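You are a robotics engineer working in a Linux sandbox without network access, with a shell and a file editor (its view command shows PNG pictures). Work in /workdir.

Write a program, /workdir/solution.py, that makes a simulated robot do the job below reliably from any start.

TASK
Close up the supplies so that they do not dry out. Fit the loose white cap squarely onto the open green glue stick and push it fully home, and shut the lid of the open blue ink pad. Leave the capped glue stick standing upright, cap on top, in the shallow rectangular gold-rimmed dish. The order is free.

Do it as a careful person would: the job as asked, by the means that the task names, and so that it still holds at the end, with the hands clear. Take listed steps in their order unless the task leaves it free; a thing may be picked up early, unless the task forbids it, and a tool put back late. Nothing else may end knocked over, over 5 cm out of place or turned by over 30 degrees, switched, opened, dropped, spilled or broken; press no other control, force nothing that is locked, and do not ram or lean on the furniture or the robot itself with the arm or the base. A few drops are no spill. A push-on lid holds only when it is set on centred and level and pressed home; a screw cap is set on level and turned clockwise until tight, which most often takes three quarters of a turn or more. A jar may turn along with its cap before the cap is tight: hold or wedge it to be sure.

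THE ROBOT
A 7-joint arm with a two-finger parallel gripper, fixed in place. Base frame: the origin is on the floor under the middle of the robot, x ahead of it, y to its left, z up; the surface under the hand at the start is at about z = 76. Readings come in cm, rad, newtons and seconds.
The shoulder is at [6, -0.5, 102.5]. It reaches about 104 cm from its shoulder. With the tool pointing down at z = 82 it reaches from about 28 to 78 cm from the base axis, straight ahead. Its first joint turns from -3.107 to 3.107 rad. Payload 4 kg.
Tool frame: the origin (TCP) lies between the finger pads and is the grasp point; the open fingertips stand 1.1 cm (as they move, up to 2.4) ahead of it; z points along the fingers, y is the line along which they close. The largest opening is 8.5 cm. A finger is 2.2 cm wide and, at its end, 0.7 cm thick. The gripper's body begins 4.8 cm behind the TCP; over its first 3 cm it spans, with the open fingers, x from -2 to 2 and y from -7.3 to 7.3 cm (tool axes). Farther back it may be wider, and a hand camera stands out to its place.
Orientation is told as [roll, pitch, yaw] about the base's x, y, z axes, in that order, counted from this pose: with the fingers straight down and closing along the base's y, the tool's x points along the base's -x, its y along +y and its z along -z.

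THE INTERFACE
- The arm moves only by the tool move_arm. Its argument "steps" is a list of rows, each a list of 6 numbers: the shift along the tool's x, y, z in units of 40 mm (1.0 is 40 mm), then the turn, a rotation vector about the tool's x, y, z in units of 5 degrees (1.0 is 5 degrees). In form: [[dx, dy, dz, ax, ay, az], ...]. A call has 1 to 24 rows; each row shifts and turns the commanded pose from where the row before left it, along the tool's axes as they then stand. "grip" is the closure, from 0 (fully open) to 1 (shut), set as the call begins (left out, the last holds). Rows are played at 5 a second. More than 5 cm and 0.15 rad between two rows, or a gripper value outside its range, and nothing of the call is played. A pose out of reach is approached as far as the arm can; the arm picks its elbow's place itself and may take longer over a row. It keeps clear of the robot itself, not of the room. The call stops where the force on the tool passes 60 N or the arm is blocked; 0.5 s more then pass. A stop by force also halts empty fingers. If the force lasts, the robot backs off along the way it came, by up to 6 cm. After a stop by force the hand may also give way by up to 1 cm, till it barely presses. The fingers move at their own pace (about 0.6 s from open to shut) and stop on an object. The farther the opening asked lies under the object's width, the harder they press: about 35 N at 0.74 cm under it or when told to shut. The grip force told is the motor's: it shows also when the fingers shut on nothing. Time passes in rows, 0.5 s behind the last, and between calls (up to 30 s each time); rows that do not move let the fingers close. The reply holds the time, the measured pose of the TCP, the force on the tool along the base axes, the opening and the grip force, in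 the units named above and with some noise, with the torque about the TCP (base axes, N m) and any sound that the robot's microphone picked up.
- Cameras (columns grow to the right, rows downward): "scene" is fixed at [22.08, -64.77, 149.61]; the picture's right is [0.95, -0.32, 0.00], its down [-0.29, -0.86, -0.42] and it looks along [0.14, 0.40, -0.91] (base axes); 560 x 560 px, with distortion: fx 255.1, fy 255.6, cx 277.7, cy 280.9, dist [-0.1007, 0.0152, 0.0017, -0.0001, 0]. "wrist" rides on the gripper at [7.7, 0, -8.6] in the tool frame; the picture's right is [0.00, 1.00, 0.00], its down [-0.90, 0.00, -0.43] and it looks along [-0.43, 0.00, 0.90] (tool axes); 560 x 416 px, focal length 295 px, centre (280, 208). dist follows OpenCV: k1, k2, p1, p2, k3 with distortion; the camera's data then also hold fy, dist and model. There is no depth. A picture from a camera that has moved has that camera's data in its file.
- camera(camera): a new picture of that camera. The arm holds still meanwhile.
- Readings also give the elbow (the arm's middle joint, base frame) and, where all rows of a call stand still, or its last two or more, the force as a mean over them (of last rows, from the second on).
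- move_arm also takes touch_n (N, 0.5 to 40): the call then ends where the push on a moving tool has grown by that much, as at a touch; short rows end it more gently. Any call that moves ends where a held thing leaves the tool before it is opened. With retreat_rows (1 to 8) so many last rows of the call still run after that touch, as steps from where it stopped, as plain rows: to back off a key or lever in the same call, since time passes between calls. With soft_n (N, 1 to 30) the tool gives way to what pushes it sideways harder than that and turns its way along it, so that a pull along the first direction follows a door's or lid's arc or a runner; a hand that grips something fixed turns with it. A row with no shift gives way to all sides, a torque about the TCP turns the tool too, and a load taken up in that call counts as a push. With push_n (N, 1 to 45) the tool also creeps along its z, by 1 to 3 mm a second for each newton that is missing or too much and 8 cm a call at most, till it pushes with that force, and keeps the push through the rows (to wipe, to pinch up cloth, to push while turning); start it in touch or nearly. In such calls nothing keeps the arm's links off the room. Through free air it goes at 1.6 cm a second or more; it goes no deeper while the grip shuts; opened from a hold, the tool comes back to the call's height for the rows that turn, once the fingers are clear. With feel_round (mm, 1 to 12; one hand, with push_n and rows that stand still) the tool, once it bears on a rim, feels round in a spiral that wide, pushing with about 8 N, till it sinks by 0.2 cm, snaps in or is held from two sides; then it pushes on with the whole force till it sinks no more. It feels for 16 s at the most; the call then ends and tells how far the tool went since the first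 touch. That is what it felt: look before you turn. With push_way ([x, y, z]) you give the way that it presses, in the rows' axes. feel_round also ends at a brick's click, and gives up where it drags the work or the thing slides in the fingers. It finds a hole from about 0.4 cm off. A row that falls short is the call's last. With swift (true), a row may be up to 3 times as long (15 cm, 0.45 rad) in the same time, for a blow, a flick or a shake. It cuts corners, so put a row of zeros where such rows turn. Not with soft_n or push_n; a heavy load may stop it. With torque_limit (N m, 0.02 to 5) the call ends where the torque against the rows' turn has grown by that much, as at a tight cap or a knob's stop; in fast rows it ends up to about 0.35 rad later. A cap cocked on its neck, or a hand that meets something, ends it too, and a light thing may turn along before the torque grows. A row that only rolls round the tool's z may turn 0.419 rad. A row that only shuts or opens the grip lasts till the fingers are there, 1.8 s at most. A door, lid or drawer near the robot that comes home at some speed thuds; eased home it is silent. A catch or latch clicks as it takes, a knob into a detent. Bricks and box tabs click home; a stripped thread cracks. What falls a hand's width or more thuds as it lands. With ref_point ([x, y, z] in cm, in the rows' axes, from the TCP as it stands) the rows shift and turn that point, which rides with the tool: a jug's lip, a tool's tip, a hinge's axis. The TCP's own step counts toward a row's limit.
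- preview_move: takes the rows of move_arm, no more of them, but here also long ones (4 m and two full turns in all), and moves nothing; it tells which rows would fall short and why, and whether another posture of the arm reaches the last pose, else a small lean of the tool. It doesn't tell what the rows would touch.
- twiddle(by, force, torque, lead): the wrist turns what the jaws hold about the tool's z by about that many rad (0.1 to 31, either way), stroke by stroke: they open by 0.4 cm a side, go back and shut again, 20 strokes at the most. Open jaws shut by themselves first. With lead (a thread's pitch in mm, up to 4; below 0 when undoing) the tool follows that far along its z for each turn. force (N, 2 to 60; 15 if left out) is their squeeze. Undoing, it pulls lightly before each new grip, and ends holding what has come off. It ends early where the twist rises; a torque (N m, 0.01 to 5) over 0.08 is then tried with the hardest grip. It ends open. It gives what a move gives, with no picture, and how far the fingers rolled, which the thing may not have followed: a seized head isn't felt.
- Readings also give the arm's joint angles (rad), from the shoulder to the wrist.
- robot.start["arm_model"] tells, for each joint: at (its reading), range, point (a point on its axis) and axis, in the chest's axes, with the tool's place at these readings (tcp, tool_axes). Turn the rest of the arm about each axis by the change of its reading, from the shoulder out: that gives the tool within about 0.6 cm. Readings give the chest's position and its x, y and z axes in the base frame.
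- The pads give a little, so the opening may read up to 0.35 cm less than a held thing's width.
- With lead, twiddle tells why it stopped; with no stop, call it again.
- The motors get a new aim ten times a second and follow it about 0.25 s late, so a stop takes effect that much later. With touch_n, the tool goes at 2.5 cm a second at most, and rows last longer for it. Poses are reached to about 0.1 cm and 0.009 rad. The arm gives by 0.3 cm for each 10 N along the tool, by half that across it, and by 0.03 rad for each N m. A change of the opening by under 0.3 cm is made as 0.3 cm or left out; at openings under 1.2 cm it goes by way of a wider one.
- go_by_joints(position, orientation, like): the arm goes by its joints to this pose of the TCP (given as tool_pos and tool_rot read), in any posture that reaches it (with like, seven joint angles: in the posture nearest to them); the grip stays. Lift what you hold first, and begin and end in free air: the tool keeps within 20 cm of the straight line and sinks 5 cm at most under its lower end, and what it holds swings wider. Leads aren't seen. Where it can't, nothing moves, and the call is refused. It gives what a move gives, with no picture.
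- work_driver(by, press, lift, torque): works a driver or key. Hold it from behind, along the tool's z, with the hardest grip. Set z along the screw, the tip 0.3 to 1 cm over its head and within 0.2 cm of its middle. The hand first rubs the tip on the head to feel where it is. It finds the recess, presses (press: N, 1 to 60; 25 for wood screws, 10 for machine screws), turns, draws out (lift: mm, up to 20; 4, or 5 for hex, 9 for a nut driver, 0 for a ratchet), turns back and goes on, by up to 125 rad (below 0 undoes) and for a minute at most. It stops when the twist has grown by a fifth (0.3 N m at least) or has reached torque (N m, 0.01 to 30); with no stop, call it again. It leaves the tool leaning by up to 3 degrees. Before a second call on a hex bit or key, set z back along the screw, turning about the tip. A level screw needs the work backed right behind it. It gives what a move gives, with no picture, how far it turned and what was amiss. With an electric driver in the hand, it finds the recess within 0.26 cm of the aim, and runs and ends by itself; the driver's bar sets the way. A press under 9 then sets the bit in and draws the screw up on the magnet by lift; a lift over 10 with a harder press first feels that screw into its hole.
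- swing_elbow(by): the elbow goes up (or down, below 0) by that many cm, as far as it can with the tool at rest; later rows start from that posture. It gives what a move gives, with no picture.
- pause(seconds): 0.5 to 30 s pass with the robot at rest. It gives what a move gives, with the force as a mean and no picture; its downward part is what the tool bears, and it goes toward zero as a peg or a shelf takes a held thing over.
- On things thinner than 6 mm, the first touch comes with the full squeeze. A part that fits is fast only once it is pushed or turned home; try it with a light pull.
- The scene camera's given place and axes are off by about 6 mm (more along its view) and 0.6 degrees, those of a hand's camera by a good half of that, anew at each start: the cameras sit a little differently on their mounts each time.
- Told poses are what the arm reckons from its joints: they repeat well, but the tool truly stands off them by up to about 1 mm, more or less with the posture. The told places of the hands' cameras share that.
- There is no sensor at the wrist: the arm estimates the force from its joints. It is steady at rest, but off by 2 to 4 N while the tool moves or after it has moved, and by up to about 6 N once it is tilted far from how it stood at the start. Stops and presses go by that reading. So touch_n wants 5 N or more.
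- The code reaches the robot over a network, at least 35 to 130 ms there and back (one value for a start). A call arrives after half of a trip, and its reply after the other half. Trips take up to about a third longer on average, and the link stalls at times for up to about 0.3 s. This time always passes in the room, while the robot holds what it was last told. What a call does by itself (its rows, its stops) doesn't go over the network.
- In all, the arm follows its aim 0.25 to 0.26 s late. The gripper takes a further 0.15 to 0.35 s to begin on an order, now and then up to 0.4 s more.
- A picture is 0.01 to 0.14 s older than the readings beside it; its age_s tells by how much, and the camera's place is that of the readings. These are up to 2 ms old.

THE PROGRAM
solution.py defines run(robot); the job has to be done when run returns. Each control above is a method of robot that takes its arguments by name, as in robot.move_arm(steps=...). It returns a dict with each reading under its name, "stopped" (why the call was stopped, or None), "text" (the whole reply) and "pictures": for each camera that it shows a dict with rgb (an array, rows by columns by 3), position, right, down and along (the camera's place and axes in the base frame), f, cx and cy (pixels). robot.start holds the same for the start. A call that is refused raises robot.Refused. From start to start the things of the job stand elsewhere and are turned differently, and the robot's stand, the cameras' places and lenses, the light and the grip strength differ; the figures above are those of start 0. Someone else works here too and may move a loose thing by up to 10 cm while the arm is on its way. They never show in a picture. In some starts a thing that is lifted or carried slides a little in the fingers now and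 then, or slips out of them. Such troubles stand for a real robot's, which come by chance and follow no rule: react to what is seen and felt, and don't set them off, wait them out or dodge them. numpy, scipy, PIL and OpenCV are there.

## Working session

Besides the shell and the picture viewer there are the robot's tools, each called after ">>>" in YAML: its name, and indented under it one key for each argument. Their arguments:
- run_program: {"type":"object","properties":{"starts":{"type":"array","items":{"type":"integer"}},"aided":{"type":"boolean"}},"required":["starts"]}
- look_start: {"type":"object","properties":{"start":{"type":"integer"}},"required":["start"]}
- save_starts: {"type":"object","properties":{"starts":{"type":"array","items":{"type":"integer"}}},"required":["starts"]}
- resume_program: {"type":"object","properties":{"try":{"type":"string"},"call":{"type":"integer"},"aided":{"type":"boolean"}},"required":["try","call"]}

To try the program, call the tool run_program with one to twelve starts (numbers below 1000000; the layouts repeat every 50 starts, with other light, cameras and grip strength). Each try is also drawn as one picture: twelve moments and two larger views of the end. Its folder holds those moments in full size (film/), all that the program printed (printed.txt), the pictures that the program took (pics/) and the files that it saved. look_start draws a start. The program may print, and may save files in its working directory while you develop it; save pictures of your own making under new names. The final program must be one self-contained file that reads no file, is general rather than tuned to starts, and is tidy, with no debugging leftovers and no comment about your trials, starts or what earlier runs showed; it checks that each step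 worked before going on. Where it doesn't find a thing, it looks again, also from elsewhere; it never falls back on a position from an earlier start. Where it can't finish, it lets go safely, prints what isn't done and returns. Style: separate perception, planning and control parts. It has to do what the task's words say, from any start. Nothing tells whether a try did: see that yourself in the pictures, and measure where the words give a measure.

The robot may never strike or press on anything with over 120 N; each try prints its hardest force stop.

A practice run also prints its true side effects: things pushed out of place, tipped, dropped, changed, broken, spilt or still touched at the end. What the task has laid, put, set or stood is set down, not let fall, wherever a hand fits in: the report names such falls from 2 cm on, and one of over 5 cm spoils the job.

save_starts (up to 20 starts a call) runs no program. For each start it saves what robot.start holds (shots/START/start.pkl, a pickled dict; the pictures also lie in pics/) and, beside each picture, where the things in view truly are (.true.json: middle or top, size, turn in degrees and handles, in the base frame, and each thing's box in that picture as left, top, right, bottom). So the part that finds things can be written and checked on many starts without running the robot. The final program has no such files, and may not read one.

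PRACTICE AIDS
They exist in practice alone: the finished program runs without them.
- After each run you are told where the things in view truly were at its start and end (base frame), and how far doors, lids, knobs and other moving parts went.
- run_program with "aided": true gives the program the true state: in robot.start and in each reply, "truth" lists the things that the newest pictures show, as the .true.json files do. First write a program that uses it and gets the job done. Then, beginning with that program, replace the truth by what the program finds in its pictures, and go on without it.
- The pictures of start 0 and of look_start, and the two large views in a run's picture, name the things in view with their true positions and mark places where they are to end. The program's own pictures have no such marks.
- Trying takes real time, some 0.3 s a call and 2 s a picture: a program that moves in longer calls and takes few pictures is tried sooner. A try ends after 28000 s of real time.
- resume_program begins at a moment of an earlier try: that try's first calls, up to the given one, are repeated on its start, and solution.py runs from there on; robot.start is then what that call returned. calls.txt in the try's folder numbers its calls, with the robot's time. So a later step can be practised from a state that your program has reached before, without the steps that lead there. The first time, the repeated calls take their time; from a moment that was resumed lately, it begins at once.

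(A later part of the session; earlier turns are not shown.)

>>> run_program:
  starts: [248,249,7311,40521,88125,123441,301115,512320,654302,777713,845604,990028]

```text
start 248: the program ran to its end; ended at 309 s after 154 calls; force stops 0; side effects: pressed on bits cabinet with the arm or base; picture: runs/035_start248/film.png
truly, at the start (base frame, cm): glue stick middle [40.2, 22.5, 80.1], turned -53.0 degrees; blue ink pad lid middle [75.0, 16.3, 80.5], turned to 110.1 degrees (shut 0.0, open 150.0); gold-rimmed dish middle [85.7, -35.8, 77.1], turned 180.0 degrees; memories stamp middle [45.0, -18.0, 77.5], turned 175.0 degrees; white chipboard tag middle [44.0, -6.0, 76.1], turned 171.0 degrees; crepe glue eraser middle [33.0, -15.0, 76.5], turned -168.0 degrees; hello stamp middle [55.0, -18.0, 77.5], turned -176.0 degrees; brown chipboard tag middle [54.0, -6.0, 76.1], turned -173.0 degrees; red ink pad lid middle [39.0, -29.9, 77.6], turned to -0.0 degrees (shut 0.0, open 150.0); red ink pad middle [39.0, -30.0, 76.7], turned -180.0 degrees; red marker cap middle [64.5, -2.0, 76.8], turned 166.0 degrees; pencil middle [66.0, -18.0, 76.4], turned -92.0 degrees; red marker middle [65.9, 3.1, 76.8], turned 166.0 degrees
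truly, at the end (base frame, cm): glue stick middle [40.2, 22.5, 80.1], turned -53.0 degrees; blue ink pad lid middle [75.1, 22.2, 77.6], turned to -0.0 degrees (shut 0.0, open 150.0); gold-rimmed dish middle [85.7, -35.8, 77.1], turned 180.0 degrees; white chipboard tag middle [44.0, -6.0, 76.1], turned 171.0 degrees; brown chipboard tag middle [54.0, -6.0, 76.1], turned -173.0 degrees; memories stamp middle [45.0, -18.0, 77.5], turned 175.0 degrees; glue stick cap middle [50.8, 10.2, 77.3], turned 143.0 degrees; hello stamp middle [55.0, -18.0, 77.5], turned -176.0 degrees; crepe glue eraser middle [33.0, -15.0, 76.5], turned -168.0 degrees; red marker cap middle [64.5, -2.0, 76.8], turned 166.0 degrees; red marker middle [65.9, 3.1, 76.8], turned 166.0 degrees; pencil middle [66.0, -18.0, 76.4], turned -92.0 degrees; red ink pad lid middle [39.0, -29.9, 77.6], turned to -0.0 degrees (shut 0.0, open 150.0); red ink pad middle [39.0, -30.0, 76.7], turned -180.0 degrees; gold button middle [76.1, -2.8, 76.8], turned -146.0 degrees; clear charm box middle [77.2, -6.5, 77.6], turned 168.0 degrees
truly, parts that move: blue ink pad lid turns from 0 (shut) to 150 (open) degrees: 110.1 at the start, -0 to 110.1 on the way, -0 at the end; red ink pad lid turns from 0 (shut) to 150 (open) degrees: -0 at the start, -0 to -0 on the way, -0 at the end; spray cleaner trigger turns from 0 (shut) to 20 (open) degrees: -0 at the start, -0 to -0 on the way, -0 at the end; daylight lamp switch rocker turns from -7 (shut) to 7 (open) degrees: 7 at the start, 7 to 7 on the way, 7 at the end; bottom left embellishment cabinet drawer slides from 0 (shut) to 125 (open) mm: 0 at the start, 0 to 0 on the way, 0 at the end; trimmer rail turns from 0 (shut) to 100 (open) degrees: -0 at the start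, -0 to -0 on the way, -0 at the end
Setback: what was held has slipped out.
Setback: what was held has slipped out.
Setback: the hand met something on its way.
Setback: the hand met something on its way.
Setback: the hand met something on its way.
Setback: the hand met something on its way.
Setback: the hand met something on its way.
Setback: the hand met something on its way.
Setback: the hand met something on its way.
Setback: the hand met something on its way.
Setback: the hand met something on its way.
Not done: the cap is not home; the glue stick does not stand in the dish.

start 249: the program ran to its end; ended at 242 s after 110 calls; force stops 0; side effects: none; picture: runs/035_start249/film.png
truly, at the start (base frame, cm): glue stick middle [61.8, -26.0, 80.1], turned 171.0 degrees; blue ink pad lid middle [64.6, -41.5, 80.5], turned to 110.1 degrees (shut 0.0, open 150.0); gold-rimmed dish middle [35.2, -85.9, 77.1], turned 135.0 degrees; glue stick cap middle [55.9, -30.4, 77.3], turned 135.0 degrees; white chipboard tag middle [26.9, -35.4, 76.1], turned 126.0 degrees
truly, at the end (base frame, cm): glue stick middle [34.2, -86.8, 80.8], turned 125.0 degrees; gold-rimmed dish middle [35.2, -85.9, 77.1], turned 135.0 degrees; ball-tipped scoring stylus middle [22.0, -72.9, 76.4], turned 23.0 degrees; glue stick cap middle [34.2, -86.8, 84.6], turned 171.0 degrees; pencil middle [33.9, -59.4, 76.4], turned -137.0 degrees; camper card middle [40.4, -75.2, 76.6], its own corners [[46.7, -74.7, 76.5], [41.7, -69.0, 76.7], [34.0, -75.7, 76.5], [39.0, -81.4, 76.4]], 100% lying open; card with little trees middle [40.2, -76.1, 76.5], its own corners [[46.5, -75.2, 76.4], [41.2, -69.8, 76.6], [33.9, -76.9, 76.3], [39.2, -82.4, 76.3]], 100%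 lying open; peach striped card middle [41.0, -76.6, 76.3], its own corners [[47.3, -75.6, 76.3], [41.8, -70.3, 76.6], [34.7, -77.5, 76.3], [40.1, -82.9, 76.3]], 100% lying open; gold diamond charm middle [35.8, -82.7, 76.8], turned 160.0 degrees; width stop middle [41.8, -80.4, 78.0], slid to 0.0 (shut 0.0, open 9.0); hello stamp middle [26.2, -51.6, 77.5], turned 139.0 degrees; black offcut middle [46.9, -69.0, 76.6], its own corners [[52.3, -67.5, 76.4], [43.8, -64.3, 76.3], [41.4, -70.4, 76.5], [50.0, -73.7, 76.5]], 100% lying open; gold aeroplane middle [38.0, -86.2, 76.8], turned 157.0 degrees; clear charm box middle [50.0, -59.1, 77.6], turned 123.0 degrees; gold button middle [50.0, -59.4, 76.8], turned -123.0 degrees; gold button middle [51.1, -61.1, 76.8], turned -140.0 degrees
truly, parts that move: blue ink pad lid turns from 0 (shut) to 150 (open) degrees: 110.1 at the start, 0 to 110.1 on the way, -0 at the end; red ink pad lid turns from 0 (shut) to 150 (open) degrees: -0 at the start, -0 to -0 on the way, -0 at the end; width stop slides from 0 (shut) to 90 (open) mm: 0 at the start, 0 to 0 on the way, 0 at the end
Done.

start 7311: the program ran to its end; ended at 266 s after 124 calls; force stops 0; side effects: none; picture: runs/035_start7311/film.png
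truly, at the start (base frame, cm): glue stick middle [48.6, -22.9, 80.1], turned -179.0 degrees; blue ink pad lid middle [61.0, -45.1, 80.5], turned to 110.1 degrees (shut 0.0, open 150.0); gold-rimmed dish middle [29.8, -92.4, 77.1], turned 140.0 degrees; glue stick cap middle [52.3, -33.9, 77.3], turned 135.0 degrees; blue ink pad middle [65.1, -41.0, 76.7], turned 135.0 degrees
truly, at the end (base frame, cm): glue stick middle [28.6, -93.5, 80.8], turned 133.0 degrees; blue ink pad lid middle [65.2, -41.0, 77.6], turned to -0.0 degrees (shut 0.0, open 150.0); gold-rimmed dish middle [29.8, -92.4, 77.1], turned 140.0 degrees; ball-tipped scoring stylus middle [18.4, -76.4, 76.4], turned 23.0 degrees; glue stick cap middle [28.6, -93.5, 84.6], turned 95.0 degrees; camper card middle [36.8, -78.7, 76.6], its own corners [[43.2, -78.2, 76.5], [38.1, -72.5, 76.7], [30.5, -79.2, 76.5], [35.5, -84.9, 76.4]], 100% lying open; card with little trees middle [36.7, -79.6, 76.5], its own corners [[43.0, -78.8, 76.4], [37.7, -73.4, 76.6], [30.4, -80.5, 76.3], [35.7, -85.9, 76.3]], 100% lying open; peach striped card middle [37.4, -80.1, 76.3], its own corners [[43.7, -79.1, 76.3], [38.3, -73.8, 76.6], [31.2, -81.1, 76.3], [36.6, -86.4, 76.3]], 100% lying open; pencil middle [30.4, -62.9, 76.4], turned -137.0 degrees; width stop middle [38.3, -83.9, 78.0], slid to 0.0 (shut 0.0, open 9.0); gold diamond charm middle [30.1, -89.1, 76.8], turned 165.0 degrees; black offcut middle [43.3, -72.5, 76.6], its own corners [[48.8, -71.0, 76.4], [40.2, -67.8, 76.3], [37.9, -74.0, 76.5], [46.5, -77.2, 76.5]], 100% lying open; gold aeroplane middle [32.5, -92.4, 76.8], turned 162.0 degrees; hello stamp middle [22.6, -55.2, 77.5], turned 139.0 degrees; bead cup middle [7.1, -89.1, 79.3],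 turned 135.0 degrees; clear charm box middle [46.4, -62.7, 77.6], turned 123.0 degrees
truly, parts that move: blue ink pad lid turns from 0 (shut) to 150 (open) degrees: 110.1 at the start, -0 to 110.1 on the way, -0 at the end; red ink pad lid turns from 0 (shut) to 150 (open) degrees: -0 at the start, -0 to -0 on the way, -0 at the end; width stop slides from 0 (shut) to 90 (open) mm: 0 at the start, 0 to 0 on the way, 0 at the end
Done.

start 40521: the program ran to its end; ended at 221 s after 108 calls; force stops 0; side effects: none; picture: runs/035_start40521/film.png
truly, at the start (base frame, cm): glue stick middle [59.0, -44.7, 80.1], turned -39.0 degrees; blue ink pad lid middle [64.6, -48.6, 80.5], turned to 110.1 degrees (shut 0.0, open 150.0); gold-rimmed dish middle [35.2, -93.0, 77.1], turned 135.0 degrees; glue stick cap middle [55.9, -37.5, 77.3], turned 135.0 degrees
truly, at the end (base frame, cm): glue stick middle [34.0, -93.9, 80.8], turned -86.0 degrees; blue ink pad lid middle [68.7, -44.5, 77.6], turned to -0.0 degrees (shut 0.0, open 150.0); gold-rimmed dish middle [35.2, -93.0, 77.1], turned 135.0 degrees; ball-tipped scoring stylus middle [22.0, -80.0, 76.4], turned 23.0 degrees; glue stick cap middle [34.0, -93.9, 84.6], turned 86.0 degrees; pencil middle [33.9, -66.5, 76.4], turned -137.0 degrees; camper card middle [40.4, -82.3, 76.6], its own corners [[46.7, -81.7, 76.5], [41.7, -76.0, 76.7], [34.0, -82.8, 76.5], [39.0, -88.5, 76.4]], 100% lying open; card with little trees middle [40.2, -83.2, 76.5], its own corners [[46.5, -82.3, 76.4], [41.2, -76.9, 76.6], [33.9, -84.0, 76.3], [39.2, -89.4, 76.3]], 100% lying open; peach striped card middle [41.0, -83.6, 76.3], its own corners [[47.3, -82.6, 76.3], [41.8, -77.3, 76.6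], [34.7, -84.6, 76.3], [40.1, -89.9, 76.3]], 100% lying open; gold diamond charm middle [35.8, -89.8, 76.8], turned 160.0 degrees; width stop middle [41.8, -87.5, 78.0], slid to 0.0 (shut 0.0, open 9.0); hello stamp middle [26.2, -58.7, 77.5], turned 139.0 degrees; black offcut middle [46.9, -76.0, 76.6], its own corners [[52.3, -74.6, 76.4], [43.8, -71.3, 76.3], [41.4, -77.5, 76.5], [50.0, -80.7, 76.5]], 100% lying open; gold aeroplane middle [38.0, -93.2, 76.8], turned 157.0 degrees; clear charm box middle [50.0, -66.2, 77.6], turned 123.0 degrees; gold button middle [50.0, -66.4, 76.8], turned -123.0 degrees
truly, parts that move: blue ink pad lid turns from 0 (shut) to 150 (open) degrees: 110.1 at the start, -0 to 110.1 on the way, -0 at the end; trimmer rail turns from 0 (shut) to 100 (open) degrees: -0 at the start, -0 to -0 on the way, -0 at the end; red ink pad lid turns from 0 (shut) to 150 (open) degrees: -0 at the start, -0 to -0 on the way, -0 at the end; width stop slides from 0 (shut) to 90 (open) mm: 0 at the start, 0 to 0 on the way, 0 at the end; swing-out ruler turns from 0 (shut) to 90 (open) degrees: 0 at the start, 0 to 0 on the way, 0 at the end
Done.

start 88125: the program ran to its end; ended at 242 s after 114 calls; force stops 0; side effects: none; picture: runs/035_start88125/film.png
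truly, at the start (base frame, cm): glue stick middle [55.1, 17.4, 80.1], turned -120.0 degrees; blue ink pad lid middle [75.0, 16.3, 80.5], turned to 110.1 degrees (shut 0.0, open 150.0); gold-rimmed dish middle [85.1, -40.5, 77.1], turned 178.0 degrees; glue stick cap middle [61.0, 18.0, 77.3], turned 180.0 degrees; white chipboard tag middle [44.0, -6.0, 76.1], turned 171.0 degrees; brown chipboard tag middle [54.0, -6.0, 76.1], turned -173.0 degrees; red marker middle [65.9, 3.1, 76.8], turned 166.0 degrees; red marker cap middle [64.5, -2.0, 76.8], turned 166.0 degrees; blue ink pad middle [75.0, 22.0, 76.7], turned 180.0 degrees
truly, at the end (base frame, cm): glue stick middle [84.6, -42.1, 80.8], turned -164.0 degrees; blue ink pad lid middle [75.1, 22.1, 77.6], turned to -0.0 degrees (shut 0.0, open 150.0); gold-rimmed dish middle [85.1, -40.5, 77.1], turned 178.0 degrees; ball-tipped scoring stylus middle [67.1, -36.0, 76.4], turned 68.0 degrees; glue stick cap middle [84.6, -42.1, 84.6], turned 138.0 degrees; gold diamond charm middle [83.3, -37.8, 76.8], turned -157.0 degrees; camper card middle [81.7, -24.7, 76.6], its own corners [[85.8, -19.8, 76.5], [78.2, -19.3, 76.7], [77.6, -29.5, 76.5], [85.1, -30.0, 76.4]], 100% lying open; card with little trees middle [82.2, -25.4, 76.5], its own corners [[86.1, -20.3, 76.4], [78.5, -20.3, 76.6], [78.4, -30.4, 76.3], [86.0, -30.5, 76.3]], 100% lying open; pencil middle [66.0, -18.0, 76.4], turned -92.0 degrees; peach striped card middle [83.1, -25.2, 76.3], its own corners [[86.8, -20.0, 76.3], [79.3, -20.1, 76.6], [79.4, -30.3, 76.3], [86.9, -30.2, 76.3]], 100% lying open; width stop middle [86.4, -27.3, 78.0], slid to 0.0 (shut 0.0, open 9.0); bead cup middle [68.0, -53.0, 79.3], turned 180.0 degrees; gold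 aeroplane middle [87.2, -38.8, 76.8], turned -160.0 degrees; hello stamp middle [55.0, -18.0, 77.5], turned -176.0 degrees; black offcut middle [81.9, -15.6, 76.6], its own corners [[84.7, -10.7, 76.4], [76.4, -14.5, 76.3], [79.1, -20.5, 76.5], [87.4, -16.8, 76.5]], 100% lying open; small white bowl middle [57.0, -52.0, 78.1], turned 180.0 degrees
truly, parts that move: blue ink pad lid turns from 0 (shut) to 150 (open) degrees: 110.1 at the start, -0 to 110.1 on the way, -0 at the end; red ink pad lid turns from 0 (shut) to 150 (open) degrees: -0 at the start, -0 to -0 on the way, -0 at the end; top left embellishment cabinet drawer slides from 0 (shut) to 125 (open) mm: 0 at the start, 0 to 0 on the way, 0 at the end; middle left embellishment cabinet drawer slides from 0 (shut) to 125 (open) mm: 0 at the start, 0 to 0 on the way, 0 at the end; bottom left embellishment cabinet drawer slides from 0 (shut) to 125 (open) mm: 0 at the start, 0 to 0 on the way, 0 at the end; top middle embellishment cabinet drawer slides from 0 (shut) to 125 (open) mm: 0 at the start, 0 to 0 on the way, 0 at the end; middle middle embellishment cabinet drawer slides from 0 (shut) to 125 (open) mm: 0 at the start, 0 to 0 on the way, 0 at the end; bottom middle embellishment cabinet drawer slides from 0 (shut) to 125 (open) mm: 0 at the start, 0 to 0 on the way, 0 at the end
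Done.

start 123441: the program ran to its end; ended at 414 s after 203 calls; force stops 0; side effects: blue pad was pushed out of place; picture: runs/035_start123441/film.png
truly, at the start (base frame, cm): glue stick middle [72.3, -29.2, 80.1], turned -67.0 degrees; blue ink pad lid middle [64.6, -41.5, 80.5], turned to 110.1 degrees (shut 0.0, open 150.0); gold-rimmed dish middle [35.2, -85.9, 77.1], turned 135.0 degrees; white chipboard tag middle [26.9, -35.4, 76.1], turned 126.0 degrees; brown chipboard tag middle [33.9, -42.4, 76.1], turned 142.0 degrees; memories stamp middle [19.1, -44.5, 77.5], turned 130.0 degrees; hello stamp middle [26.2, -51.6, 77.5], turned 139.0 degrees; red marker cap middle [44.2, -47.0, 76.8], turned 121.0 degrees; crepe glue eraser middle [12.7, -33.9, 76.5], turned 147.0 degrees; red marker middle [48.8, -44.4, 76.8], turned 121.0 degrees; pencil middle [33.9, -59.4, 76.4], turned -137.0 degrees; glue stick cap middle [55.9, -30.4, 77.3], turned 135.0 degrees; red ink pad lid middle [6.5, -48.7, 77.6], turned to -0.0 degrees (shut 0.0, open 150.0); gold button middle [46.8, -59.0, 76.8], turned -106.0 degrees; red ink pad middle [6.4, -48.8, 76.7], turned 135.0 degrees; gold button middle [51.1, -57.6, 76.8], turned -157.0 degrees
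truly, at the end (base frame, cm): glue stick middle [33.9, -87.0, 80.8], turned -45.0 degrees; blue ink pad lid middle [79.6, -30.4, 77.6], turned to -0.0 degrees (shut 0.0, open 150.0); gold-rimmed dish middle [35.2, -85.9, 77.1], turned 135.0 degrees; ball-tipped scoring stylus middle [22.0, -72.9, 76.4], turned 23.0 degrees; glue stick cap middle [33.9, -87.0, 84.6], turned 164.0 degrees; pencil middle [33.9, -59.4, 76.4], turned -137.0 degrees; camper card middle [40.4, -75.2, 76.6], its own corners [[46.7, -74.7, 76.5], [41.7, -69.0, 76.7], [34.0, -75.7, 76.5], [39.0, -81.4, 76.4]], 100% lying open; card with little trees middle [40.2, -76.1, 76.5], its own corners [[46.5, -75.2, 76.4], [41.2, -69.8, 76.6], [33.9, -76.9, 76.3], [39.2, -82.4, 76.3]], 100% lying open; peach striped card middle [41.0, -76.6, 76.3], its own corners [[47.3, -75.6, 76.3], [41.8, -70.3, 76.6], [34.7, -77.5, 76.3], [40.1, -82.9, 76.3]], 100% lying open; gold diamond charm middle [35.8, -82.7, 76.8], turned 160.0 degrees; width stop middle [41.8, -80.4, 78.0], slid to 0.0 (shut 0.0, open 9.0); hello stamp middle [26.2, -51.6, 77.5], turned 139.0 degrees; black offcut middle [46.9, -69.0, 76.6], its own corners [[52.3, -67.5, 76.4], [43.8, -64.3, 76.3], [41.4, -70.4, 76.5], [50.0, -73.7, 76.5]], 100% lying open; gold aeroplane middle [38.0, -86.2, 76.8], turned 157.0 degrees; gold button middle [46.8, -59.0, 76.8], turned -106.0 degrees; clear charm box middle [50.0, -59.1, 77.6], turned 123.0 degrees
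truly, parts that move: blue ink pad lid turns from 0 (shut) to 150 (open) degrees: 110.1 at the start, -0 to 110.1 on the way, -0 at the end; red ink pad lid turns from 0 (shut) to 150 (open) degrees: -0 at the start, -0 to -0 on the way, -0 at the end; trimmer rail turns from 0 (shut) to 100 (open) degrees: -0 at the start, -0 to -0 on the way, -0 at the end; swing-out ruler turns from 0 (shut) to 90 (open) degrees: 0 at the start, 0 to 0 on the way, 0 at the end; width stop slides from 0 (shut) to 90 (open) mm: 0 at the start, 0 to 0 on the way, 0 at the end
Setback: what was held has slipped out.
Setback: the fingers met something on their way to the stick.
Done.

start 301115: the program ran to its end; ended at 305 s after 155 calls; force stops 0; side effects: none; picture: runs/035_start301115/film.png
truly, at the start (base frame, cm): glue stick middle [47.4, -15.1, 80.1], turned 101.0 degrees; blue ink pad lid middle [64.6, -41.5, 80.5], turned to 110.1 degrees (shut 0.0, open 150.0); gold-rimmed dish middle [32.8, -88.5, 77.1], turned -40.0 degrees; glue stick cap middle [55.9, -30.4, 77.3], turned 135.0 degrees; white chipboard tag middle [26.9, -35.4, 76.1], turned 126.0 degrees; brown chipboard tag middle [33.9, -42.4, 76.1], turned 142.0 degrees; red marker middle [48.8, -44.4, 76.8], turned 121.0 degrees; red marker cap middle [44.2, -47.0, 76.8], turned 121.0 degrees; memories stamp middle [19.1, -44.5, 77.5], turned 130.0 degrees
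truly, at the end (base frame, cm): glue stick middle [34.2, -87.9, 80.8], turned 43.0 degrees; blue ink pad lid middle [68.7, -37.4, 77.6], turned to -0.0 degrees (shut 0.0, open 150.0); gold-rimmed dish middle [32.8, -88.5, 77.1], turned -40.0 degrees; ball-tipped scoring stylus middle [22.0, -72.9, 76.4], turned 23.0 degrees; glue stick cap middle [34.2, -87.9, 84.6], turned 101.0 degrees; camper card middle [40.4, -75.2, 76.6], its own corners [[46.7, -74.7, 76.5], [41.7, -69.0, 76.7], [34.0, -75.7, 76.5], [39.0, -81.4, 76.4]], 100% lying open; card with little trees middle [40.2, -76.1, 76.5], its own corners [[46.5, -75.2, 76.4], [41.2, -69.8, 76.6], [33.9, -76.9, 76.3], [39.2, -82.4, 76.3]], 100% lying open; peach striped card middle [41.0, -76.6, 76.3], its own corners [[47.3, -75.6, 76.3], [41.8, -70.3, 76.6], [34.7, -77.5, 76.3], [40.1, -82.9, 76.3]], 100% lying open; pencil middle [33.9, -59.4, 76.4], turned -137.0 degrees; width stop middle [41.8, -80.4, 78.0], slid to 0.0 (shut 0.0, open 9.0); gold aeroplane middle [30.1, -88.6, 76.8], turned -18.0 degrees; black offcut middle [46.9, -69.0, 76.6], its own corners [[52.3, -67.5, 76.4], [43.8, -64.3, 76.3], [41.4, -70.4, 76.5], [50.0, -73.7, 76.5]], 100% lying open; hello stamp middle [26.2, -51.6, 77.5], turned 139.0 degrees; gold diamond charm middle [32.5, -91.8, 76.8], turned -15.0 degrees; bead cup middle [10.6, -85.6, 79.3], turned 135.0 degrees; gold button middle [46.8, -59.0, 76.8], turned -106.0 degrees
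truly, parts that move: blue ink pad lid turns from 0 (shut) to 150 (open) degrees: 110.1 at the start, -0 to 110.1 on the way, -0 at the end; red ink pad lid turns from 0 (shut) to 150 (open) degrees: -0 at the start, -0 to -0 on the way, -0 at the end; trimmer rail turns from 0 (shut) to 100 (open) degrees: -0 at the start, -0 to -0 on the way, -0 at the end; width stop slides from 0 (shut) to 90 (open) mm: 0 at the start, 0 to 0 on the way, 0 at the end
Setback: what was held has slipped out.
Setback: what was held has slipped out.
Done.

start 512320: the program ran to its end; ended at 231 s after 109 calls; force stops 0; side effects: none; picture: runs/035_start512320/film.png
truly, at the start (base frame, cm): glue stick middle [48.9, -35.5, 80.1], turned -68.0 degrees; blue ink pad lid middle [64.6, -41.5, 80.5], turned to 110.1 degrees (shut 0.0, open 150.0); gold-rimmed dish middle [35.2, -85.9, 77.1], turned 135.0 degrees; glue stick cap middle [55.9, -30.4, 77.3], turned 135.0 degrees
truly, at the end (base frame, cm): glue stick middle [33.8, -86.8, 80.8], turned -100.0 degrees; blue ink pad lid middle [68.8, -37.4, 77.6], turned to -0.0 degrees (shut 0.0, open 150.0); gold-rimmed dish middle [35.2, -85.9, 77.1], turned 135.0 degrees; ball-tipped scoring stylus middle [22.0, -72.9, 76.4], turned 23.0 degrees; glue stick cap middle [33.8, -86.8, 84.6], turned 65.0 degrees; pencil middle [33.9, -59.4, 76.4], turned -137.0 degrees; camper card middle [40.4, -75.2, 76.6], its own corners [[46.7, -74.7, 76.5], [41.7, -69.0, 76.7], [34.0, -75.7, 76.5], [39.0, -81.4, 76.4]], 100% lying open; card with little trees middle [40.2, -76.1, 76.5], its own corners [[46.5, -75.2, 76.4], [41.2, -69.8, 76.6], [33.9, -76.9, 76.3], [39.2, -82.4, 76.3]], 100% lying open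; peach striped card middle [41.0, -76.6, 76.3], its own corners [[47.3, -75.6, 76.3], [41.8, -70.3, 76.6], [34.7, -77.5, 76.3], [40.1, -82.9, 76.3]], 100% lying open; gold diamond charm middle [35.8, -82.7, 76.8], turned 160.0 degrees; width stop middle [41.8, -80.4, 78.0], slid to 0.0 (shut 0.0, open 9.0); hello stamp middle [26.2, -51.6, 77.5], turned 139.0 degrees; black offcut middle [46.9, -69.0, 76.6], its own corners [[52.3, -67.5, 76.4], [43.8, -64.3, 76.3], [41.4, -70.4, 76.5], [50.0, -73.7, 76.5]], 100% lying open; gold aeroplane middle [38.0, -86.2, 76.8], turned 157.0 degrees; bead cup middle [10.6, -85.6, 79.3], turned 135.0 degrees; clear charm box middle [50.0, -59.1, 77.6], turned 123.0 degrees
truly, parts that move: blue ink pad lid turns from 0 (shut) to 150 (open) degrees: 110.1 at the start, -0 to 110.1 on the way, -0 at the end; red ink pad lid turns from 0 (shut) to 150 (open) degrees: -0 at the start, -0 to -0 on the way, -0 at the end; trimmer rail turns from 0 (shut) to 100 (open) degrees: -0 at the start, -0 to -0 on the way, -0 at the end; width stop slides from 0 (shut) to 90 (open) mm: 0 at the start, 0 to 0 on the way, 0 at the end
Done.

start 654302: the program ran to its end; ended at 239 s after 110 calls; force stops 0; side effects: none; picture: runs/035_start654302/film.png
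truly, at the start (base frame, cm): glue stick middle [57.4, 12.3, 80.1], turned -67.0 degrees; blue ink pad lid middle [75.0, 16.3, 80.5], turned to 110.1 degrees (shut 0.0, open 150.0); gold-rimmed dish middle [85.7, -35.9, 77.1], turned 180.0 degrees; glue stick cap middle [61.0, 18.0, 77.3], turned 180.0 degrees; white chipboard tag middle [44.0, -6.0, 76.1], turned 171.0 degrees; brown chipboard tag middle [54.0, -6.0, 76.1], turned -173.0 degrees; red marker middle [65.9, 3.1, 76.8], turned 166.0 degrees; red marker cap middle [64.5, -2.0, 76.8], turned 166.0 degrees
truly, at the end (base frame, cm): glue stick middle [85.3, -37.5, 80.8], turned -107.0 degrees; blue ink pad lid middle [75.1, 22.1, 77.6], turned to -0.0 degrees (shut 0.0, open 150.0); gold-rimmed dish middle [85.7, -35.9, 77.1], turned 180.0 degrees; ball-tipped scoring stylus middle [67.1, -36.0, 76.4], turned 68.0 degrees; glue stick cap middle [85.3, -37.5, 84.6], turned 120.0 degrees; pencil middle [66.0, -18.0, 76.4], turned -92.0 degrees; camper card middle [81.7, -24.7, 76.6], its own corners [[85.8, -19.8, 76.5], [78.2, -19.3, 76.7], [77.6, -29.5, 76.5], [85.1, -30.0, 76.4]], 100% lying open; card with little trees middle [82.2, -25.4, 76.5], its own corners [[86.1, -20.3, 76.4], [78.5, -20.3, 76.6], [78.4, -30.4, 76.3], [86.0, -30.5, 76.3]], 100% lying open; peach striped card middle [83.1, -25.2, 76.3], its own corners [[86.8, -20.0, 76.3], [79.3, -20.1, 76.6], [79.4, -30.3, 76.3], [86.9, -30.2, 76.3]], 100% lying open; gold diamond charm middle [83.8, -33.2, 76.8], turned -155.0 degrees; width stop middle [86.4, -27.3, 78.0], slid to 0.0 (shut 0.0, open 9.0); hello stamp middle [55.0, -18.0, 77.5], turned -176.0 degrees; black offcut middle [81.9, -15.6, 76.6], its own corners [[84.7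, -10.7, 76.4], [76.4, -14.5, 76.3], [79.1, -20.5, 76.5], [87.4, -16.8, 76.5]], 100% lying open; gold aeroplane middle [87.8, -34.1, 76.8], turned -158.0 degrees; gold button middle [74.8, -8.7, 76.8], turned -61.0 degrees; bead cup middle [68.0, -53.0, 79.3], turned 180.0 degrees
truly, parts that move: blue ink pad lid turns from 0 (shut) to 150 (open) degrees: 110.1 at the start, -0 to 110.1 on the way, -0 at the end; red ink pad lid turns from 0 (shut) to 150 (open) degrees: -0 at the start, -0 to -0 on the way, -0 at the end; daylight lamp switch rocker turns from -7 (shut) to 7 (open) degrees: 7 at the start, 7 to 7 on the way, 7 at the end; top left embellishment cabinet drawer slides from 0 (shut) to 125 (open) mm: 0 at the start, 0 to 0 on the way, 0 at the end; middle left embellishment cabinet drawer slides from 0 (shut) to 125 (open) mm: 0 at the start, 0 to 0 on the way, 0 at the end; bottom left embellishment cabinet drawer slides from 0 (shut) to 125 (open) mm: 0 at the start, 0 to 0 on the way, 0 at the end; top middle embellishment cabinet drawer slides from 0 (shut) to 125 (open) mm: 0 at the start, 0 to 0 on the way, 0 at the end; bottom middle embellishment cabinet drawer slides from 0 (shut) to 125 (open) mm: 0 at the start, 0 to 0 on the way, 0 at the end
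Done.

start 777713: the program ran to its end; ended at 239 s after 109 calls; force stops 0; side effects: none; picture: runs/035_start777713/film.png
truly, at the start (base frame, cm): glue stick middle [59.8, 10.7, 80.1], turned 152.0 degrees; blue ink pad lid middle [75.0, 16.3, 80.5], turned to 110.1 degrees (shut 0.0, open 150.0); gold-rimmed dish middle [85.7, -35.9, 77.1], turned 180.0 degrees; white chipboard tag middle [44.0, -6.0, 76.1], turned 171.0 degrees; brown chipboard tag middle [54.0, -6.0, 76.1], turned -173.0 degrees; memories stamp middle [45.0, -18.0, 77.5], turned 175.0 degrees; red marker cap middle [64.5, -2.0, 76.8], turned 166.0 degrees; red marker middle [65.9, 3.1, 76.8], turned 166.0 degrees; hello stamp middle [55.0, -18.0, 77.5], turned -176.0 degrees; crepe glue eraser middle [33.0, -15.0, 76.5], turned -168.0 degrees; glue stick cap middle [61.0, 18.0, 77.3], turned 180.0 degrees; pencil middle [66.0, -18.0, 76.4], turned -92.0 degrees; gold button middle [76.1, -2.8, 76.8], turned -146.0 degrees; gold button middle [74.8, -8.7, 76.8], turned -61.0 degrees; gold button middle [77.1, -3.5, 77.1], turned -27.0 degrees; red ink pad lid middle [39.0, -29.9, 77.6], turned to -0.0 degrees (shut 0.0, open 150.0)
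truly, at the end (base frame, cm): glue stick middle [85.5, -37.6, 80.8], turned 116.0 degrees; blue ink pad lid middle [75.1, 22.2, 77.6], turned to -0.0 degrees (shut 0.0, open 150.0); gold-rimmed dish middle [85.7, -35.9, 77.1], turned 180.0 degrees; ball-tipped scoring stylus middle [67.1, -36.0, 76.4], turned 68.0 degrees; glue stick cap middle [85.5, -37.6, 84.6], turned 107.0 degrees; pencil middle [66.0, -18.0, 76.4], turned -92.0 degrees; camper card middle [81.7, -24.7, 76.6], its own corners [[85.8, -19.8, 76.5], [78.2, -19.3, 76.7], [77.6, -29.5, 76.5], [85.1, -30.0, 76.4]], 100% lying open; card with little trees middle [82.2, -25.4, 76.5], its own corners [[86.1, -20.3, 76.4], [78.5, -20.3, 76.6], [78.4, -30.4, 76.3], [86.0, -30.5, 76.3]], 100% lying open; peach striped card middle [83.1, -25.2, 76.3], its own corners [[86.8, -20.0, 76.3], [79.3, -20.1, 76.6], [79.4, -30.3, 76.3], [86.9, -30.2, 76.3]], 100% lying open; gold diamond charm middle [83.8, -33.2, 76.8], turned -155.0 degrees; width stop middle [86.4, -27.3, 78.0], slid to 0.0 (shut 0.0, open 9.0); hello stamp middle [55.0, -18.0, 77.5], turned -176.0 degrees; black offcut middle [81.9, -15.6, 76.6], its own corners [[84.7, -10.7, 76.4], [76.4, -14.5, 76.3], [79.1, -20.5, 76.5], [87.4, -16.8, 76.5]], 100% lying open; gold aeroplane middle [87.8, -34.1, 76.8], turned -158.0 degrees; gold button middle [74.8, -8.7, 76.8], turned -61.0 degrees; bead cup middle [68.0, -53.0, 79.3], turned 180.0 degrees
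truly, parts that move: blue ink pad lid turns from 0 (shut) to 150 (open) degrees: 110.1 at the start, -0 to 110.1 on the way, -0 at the end; red ink pad lid turns from 0 (shut) to 150 (open) degrees: -0 at the start, -0 to -0 on the way, -0 at the end; spray cleaner trigger turns from 0 (shut) to 20 (open) degrees: -0 at the start, -0 to -0 on the way, -0 at the end; daylight lamp switch rocker turns from -7 (shut) to 7 (open) degrees: 7 at the start, 7 to 7 on the way, 7 at the end; top left embellishment cabinet drawer slides from 0 (shut) to 125 (open) mm: 0 at the start, 0 to 0 on the way, 0 at the end; middle left embellishment cabinet drawer slides from 0 (shut) to 125 (open) mm: 0 at the start, 0 to 0 on the way, 0 at the end; bottom left embellishment cabinet drawer slides from 0 (shut) to 125 (open) mm: 0 at the start, 0 to 0 on the way, 0 at the end; top middle embellishment cabinet drawer slides from 0 (shut) to 125 (open) mm: 0 at the start, 0 to 0 on the way, 0 at the end
Done.

start 845604: the program ran to its end; ended at 248 s after 112 calls; force stops 0; side effects: none; picture: runs/035_start845604/film.png
truly, at the start (base frame, cm): glue stick middle [32.8, 2.1, 80.1], turned 17.0 degrees; blue ink pad lid middle [75.0, 16.3, 80.5], turned to 110.1 degrees (shut 0.0, open 150.0); gold-rimmed dish middle [85.7, -35.9, 77.1], turned 180.0 degrees
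truly, at the end (base frame, cm): glue stick middle [85.6, -37.6, 80.8], turned 2.0 degrees; blue ink pad lid middle [75.1, 22.1, 77.6], turned to -0.0 degrees (shut 0.0, open 150.0); gold-rimmed dish middle [85.7, -35.9, 77.1], turned 180.0 degrees; ball-tipped scoring stylus middle [67.1, -36.0, 76.4], turned 68.0 degrees; glue stick cap middle [85.6, -37.6, 84.6], turned 152.0 degrees; pencil middle [66.0, -18.0, 76.4], turned -92.0 degrees; camper card middle [81.7, -24.7, 76.6], its own corners [[85.8, -19.8, 76.5], [78.2, -19.3, 76.7], [77.6, -29.5, 76.5], [85.1, -30.0, 76.4]], 100% lying open; card with little trees middle [82.2, -25.4, 76.5], its own corners [[86.1, -20.3, 76.4], [78.5, -20.3, 76.6], [78.4, -30.4, 76.3], [86.0, -30.5, 76.3]], 100% lying open; peach striped card middle [83.1, -25.2, 76.3], its own corners [[86.8, -20.0, 76.3], [79.3, -20.1, 76.6], [79.4, -30.3, 76.3], [86.9, -30.2, 76.3]], 100% lying open; gold diamond charm middle [83.8, -33.2, 76.8], turned -155.0 degrees; width stop middle [86.4, -27.3, 78.0], slid to 0.0 (shut 0.0, open 9.0); hello stamp middle [55.0, -18.0, 77.5], turned -176.0 degrees; black offcut middle [81.9, -15.6, 76.6], its own corners [[84.7, -10.7, 76.4], [76.4, -14.5, 76.3], [79.1, -20.5, 76.5], [87.4, -16.8, 76.5]], 100% lying open; gold aeroplane middle [87.8, -34.1, 76.8], turned -158.0 degrees; gold button middle [74.8, -8.7, 76.8], turned -61.0 degrees; clear charm box middle [77.2, -6.5, 77.6], turned 168.0 degrees
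truly, parts that move: blue ink pad lid turns from 0 (shut) to 150 (open) degrees: 110.1 at the start, -0 to 110.1 on the way, -0 at the end; red ink pad lid turns from 0 (shut) to 150 (open) degrees: -0 at the start, -0 to -0 on the way, -0 at the end; spray cleaner trigger turns from 0 (shut) to 20 (open) degrees: -0 at the start, -0 to -0 on the way, -0 at the end; daylight lamp switch rocker turns from -7 (shut) to 7 (open) degrees: 7 at the start, 7 to 7 on the way, 7 at the end; top left embellishment cabinet drawer slides from 0 (shut) to 125 (open) mm: 0 at the start, 0 to 0 on the way, 0 at the end; bottom left embellishment cabinet drawer slides from 0 (shut) to 125 (open) mm: 0 at the start, 0 to 0 on the way, 0 at the end; trimmer rail turns from 0 (shut) to 100 (open) degrees: -0 at the start, -0 to -0 on the way, -0 at the end; width stop slides from 0 (shut) to 90 (open) mm: 0 at the start, 0 to 0 on the way, 0 at the end
Done.

start 990028: the program ran to its end; ended at 239 s after 111 calls; force stops 0; side effects: none; picture: runs/035_start990028/film.png
truly, at the start (base frame, cm): glue stick middle [50.1, 24.0, 80.1], turned 82.0 degrees; blue ink pad lid middle [75.0, 16.3, 80.5], turned to 110.1 degrees (shut 0.0, open 150.0); gold-rimmed dish middle [85.7, -35.9, 77.1], turned 180.0 degrees; glue stick cap middle [61.0, 18.0, 77.3], turned 180.0 degrees; blue ink pad middle [75.0, 22.0, 76.7], turned 180.0 degrees; red marker middle [65.9, 3.1, 76.8], turned 166.0 degrees; white chipboard tag middle [44.0, -6.0, 76.1], turned 171.0 degrees; red marker cap middle [64.5, -2.0, 76.8], turned 166.0 degrees; brown chipboard tag middle [54.0, -6.0, 76.1], turned -173.0 degrees
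truly, at the end (base frame, cm): glue stick middle [85.6, -37.6, 80.8], turned 42.0 degrees; blue ink pad lid middle [75.1, 22.1, 77.6], turned to -0.0 degrees (shut 0.0, open 150.0); gold-rimmed dish middle [85.7, -35.9, 77.1], turned 180.0 degrees; ball-tipped scoring stylus middle [67.1, -36.0, 76.4], turned 68.0 degrees; glue stick cap middle [85.6, -37.6, 84.6], turned 151.0 degrees; pencil middle [66.0, -18.0, 76.4], turned -92.0 degrees; camper card middle [81.7, -24.7, 76.6], its own corners [[85.8, -19.8, 76.5], [78.2, -19.3, 76.7], [77.6, -29.5, 76.5], [85.1, -30.0, 76.4]], 100% lying open; card with little trees middle [82.2, -25.4, 76.5], its own corners [[86.1, -20.3, 76.4], [78.5, -20.3, 76.6], [78.4, -30.4, 76.3], [86.0, -30.5, 76.3]], 100% lying open; peach striped card middle [83.1, -25.2, 76.3], its own corners [[86.8, -20.0, 76.3], [79.3, -20.1, 76.6], [79.4, -30.3, 76.3], [86.9, -30.2, 76.3]], 100% lying open; gold diamond charm middle [83.8, -33.2, 76.8], turned -155.0 degrees; width stop middle [86.4, -27.3, 78.0], slid to 0.0 (shut 0.0, open 9.0); hello stamp middle [55.0, -18.0, 77.5], turned -176.0 degrees; black offcut middle [81.9, -15.6, 76.6], its own corners [[84.7, -10.7, 76.4], [76.4, -14.5, 76.3], [79.1, -20.5, 76.5], [87.4, -16.8, 76.5]], 100% lying open; gold aeroplane middle [87.8, -34.1, 76.8], turned -158.0 degrees; gold button middle [74.8, -8.7, 76.8], turned -61.0 degrees; bead cup middle [68.0, -53.0, 79.3], turned 180.0 degrees
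truly, parts that move: blue ink pad lid turns from 0 (shut) to 150 (open) degrees: 110.1 at the start, -0 to 110.1 on the way, -0 at the end; red ink pad lid turns from 0 (shut) to 150 (open) degrees: -0 at the start, -0 to -0 on the way, -0 at the end; daylight lamp switch rocker turns from -7 (shut) to 7 (open) degrees: 7 at the start, 7 to 7 on the way, 7 at the end; top left embellishment cabinet drawer slides from 0 (shut) to 125 (open) mm: 0 at the start, 0 to 0 on the way, 0 at the end; middle left embellishment cabinet drawer slides from 0 (shut) to 125 (open) mm: 0 at the start, 0 to 0 on the way, 0 at the end; bottom left embellishment cabinet drawer slides from 0 (shut) to 125 (open) mm: 0 at the start, 0 to 0 on the way, 0 at the end; top middle embellishment cabinet drawer slides from 0 (shut) to 125 (open) mm: 0 at the start, 0 to 0 on the way, 0 at the end; middle middle embellishment cabinet drawer slides from 0 (shut) to 125 (open) mm: 0 at the start, 0 to 0 on the way, 0 at the end
Done.
```

```bash
cd /workdir; ls; ls runs/035_start248; cat runs/035_start248/printed.txt; cat runs/035_start248/calls.txt | cut -c1-220
```

```text
R.pkl
ana0.py
ba.py
cal.pkl
col.py
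crop.py
dev.py
ds.py
e.py
e1.py
ed.py
fing.py
fing2.py
fing3.py
good_030.py
good_033.py
hand.pkl
lg.sh
lib0.py
lib1.py
m2.py
main.py
mk.sh
mkhand.py
mont.py
mounts.pkl
o1.txt
o2.txt
off.py
off2.py
old_main.py
p0.py
p1.py
p2.py
p3.py
pics
runs
sc_dish.py
sc_drop.py
sc_ends.py
sc_late.py
sc_lib.py
sc_move.py
scen.py
sheet.py
shots
show.py
sm.sh
solution.py
src
start0
summ.py
sv.py
t1.py
t2.py
t3.py
t4.py
t5.py
t6.py
t7.py
tc.py
th.py
v
x.py
y.py
calls.txt
film
film.png
pics
printed.txt
solution.py
Setback: what was held has slipped out.
Setback: what was held has slipped out.
Setback: the hand met something on its way.
Setback: the hand met something on its way.
Setback: the hand met something on its way.
Setback: the hand met something on its way.
Setback: the hand met something on its way.
Setback: the hand met something on its way.
Setback: the hand met something on its way.
Setback: the hand met something on its way.
Setback: the hand met something on its way.
Not done: the cap is not home; the glue stick does not stand in the dish.
1 8.7 s go_by_joints
2 9.7 s move_arm
3 9.7 s preview_move
4 10.9 s move_arm
5 10.9 s camera
6 11.0 s preview_move
7 14.4 s move_arm
8 14.4 s camera
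9 14.5 s preview_move
10 17.6 s move_arm
11 17.7 s camera
12 22.9 s preview_move
13 28.3 s move_arm
14 28.3 s camera
15 58.4 s preview_move
16 63.6 s move_arm
17 63.6 s camera
18 66.4 s move_arm
19 71.3 s go_by_joints
20 72.2 s move_arm
21 74.0 s move_arm
22 78.7 s move_arm
23 78.8 s camera
24 82.4 s move_arm
25 88.7 s move_arm
26 89.9 s move_arm
27 91.4 s move_arm
28 92.5 s move_arm
29 94.1 s move_arm
30 94.2 s preview_move
31 97.3 s move_arm
32 97.4 s camera
33 97.9 s preview_move
34 101.7 s move_arm
35 102.8 s move_arm
36 102.9 s camera
37 104.5 s preview_move
38 108.7 s move_arm
39 108.8 s camera
40 112.8 s preview_move
41 116.6 s move_arm
42 116.7 s camera
43 120.8 s move_arm
44 123.4 s go_by_joints
45 124.4 s move_arm
46 125.7 s move_arm
47 131.2 s move_arm
48 131.3 s camera
49 134.0 s move_arm
50 134.0 s camera
51 136.8 s move_arm
52 138.1 s move_arm
53 139.1 s move_arm
54 139.3 s preview_move
55 141.9 s move_arm
56 143.1 s move_arm
57 143.2 s preview_move
58 145.5 s move_arm
59 145.6 s camera
60 147.2 s preview_move
61 149.1 s move_arm
62 149.2 s camera
63 151.6 s preview_move
64 153.8 s move_arm
65 153.8 s camera
66 156.8 s preview_move
67 159.4 s move_arm
68 159.5 s camera
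69 161.8 s move_arm
70 164.6 s go_by_joints
71 165.6 s move_arm
72 166.9 s move_arm
73 172.4 s move_arm
74 172.4 s camera
75 175.2 s move_arm
76 175.3 s camera
77 178.0 s move_arm
78 179.2 s move_arm
79 180.1 s move_arm
80 180.4 s preview_move
81 185.8 s move_arm
82 186.7 s move_arm
83 190.9 s move_arm
84 192.1 s move_arm
85 192.2 s camera
86 197.1 s move_arm
87 198.3 s move_arm
88 199.4 s move_arm
89 200.6 s move_arm
90 202.3 s move_arm
91 202.4 s preview_move
92 207.8 s move_arm
93 208.6 s move_arm
94 208.6 s camera
95 209.9 s preview_move
96 214.1 s move_arm
97 214.2 s camera
98 217.9 s preview_move
99 221.7 s move_arm
100 221.8 s camera
101 223.9 s preview_move
102 228.5 s move_arm
103 231.2 s move_arm
104 231.3 s camera
105 233.5 s move_arm
106 238.4 s go_by_joints
107 239.3 s move_arm
108 240.9 s move_arm
109 246.5 s move_arm
110 246.6 s camera
111 249.3 s move_arm
112 249.4 s camera
113 252.1 s move_arm
114 253.5 s move_arm
115 254.5 s move_arm
116 255.3 s preview_move
117 259.1 s move_arm
118 260.3 s move_arm
119 260.4 s preview_move
120 263.3 s move_arm
121 263.4 s camera
122 264.8 s preview_move
123 268.9 s move_arm
124 269.0 s camera
125 271.9 s preview_move
126 276.1 s move_arm
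127 276.1 s camera
128 278.7 s preview_move
129 290.2 s move_arm
130 291.3 s move_arm
131 291.4 s preview_move
132 292.4 s move_arm
133 293.6 s move_arm
134 293.7 s preview_move
135 294.5 s move_arm
136 295.7 s move_arm
137 295.8 s preview_move
138 296.7 s move_arm
139 297.9 s move_arm
140 298.0 s preview_move
141 298.9 s move_arm
142 300.1 s move_arm
143 300.2 s preview_move
144 301.0 s move_arm
145 302.2 s move_arm
146 302.3 s preview_move
147 303.2 s move_arm
148 304.4 s move_arm
149 304.4 s preview_move
150 305.4 s move_arm
151 306.6 s move_arm
152 306.8 s preview_move
153 307.6 s move_arm
154 308.8 s move_arm
```

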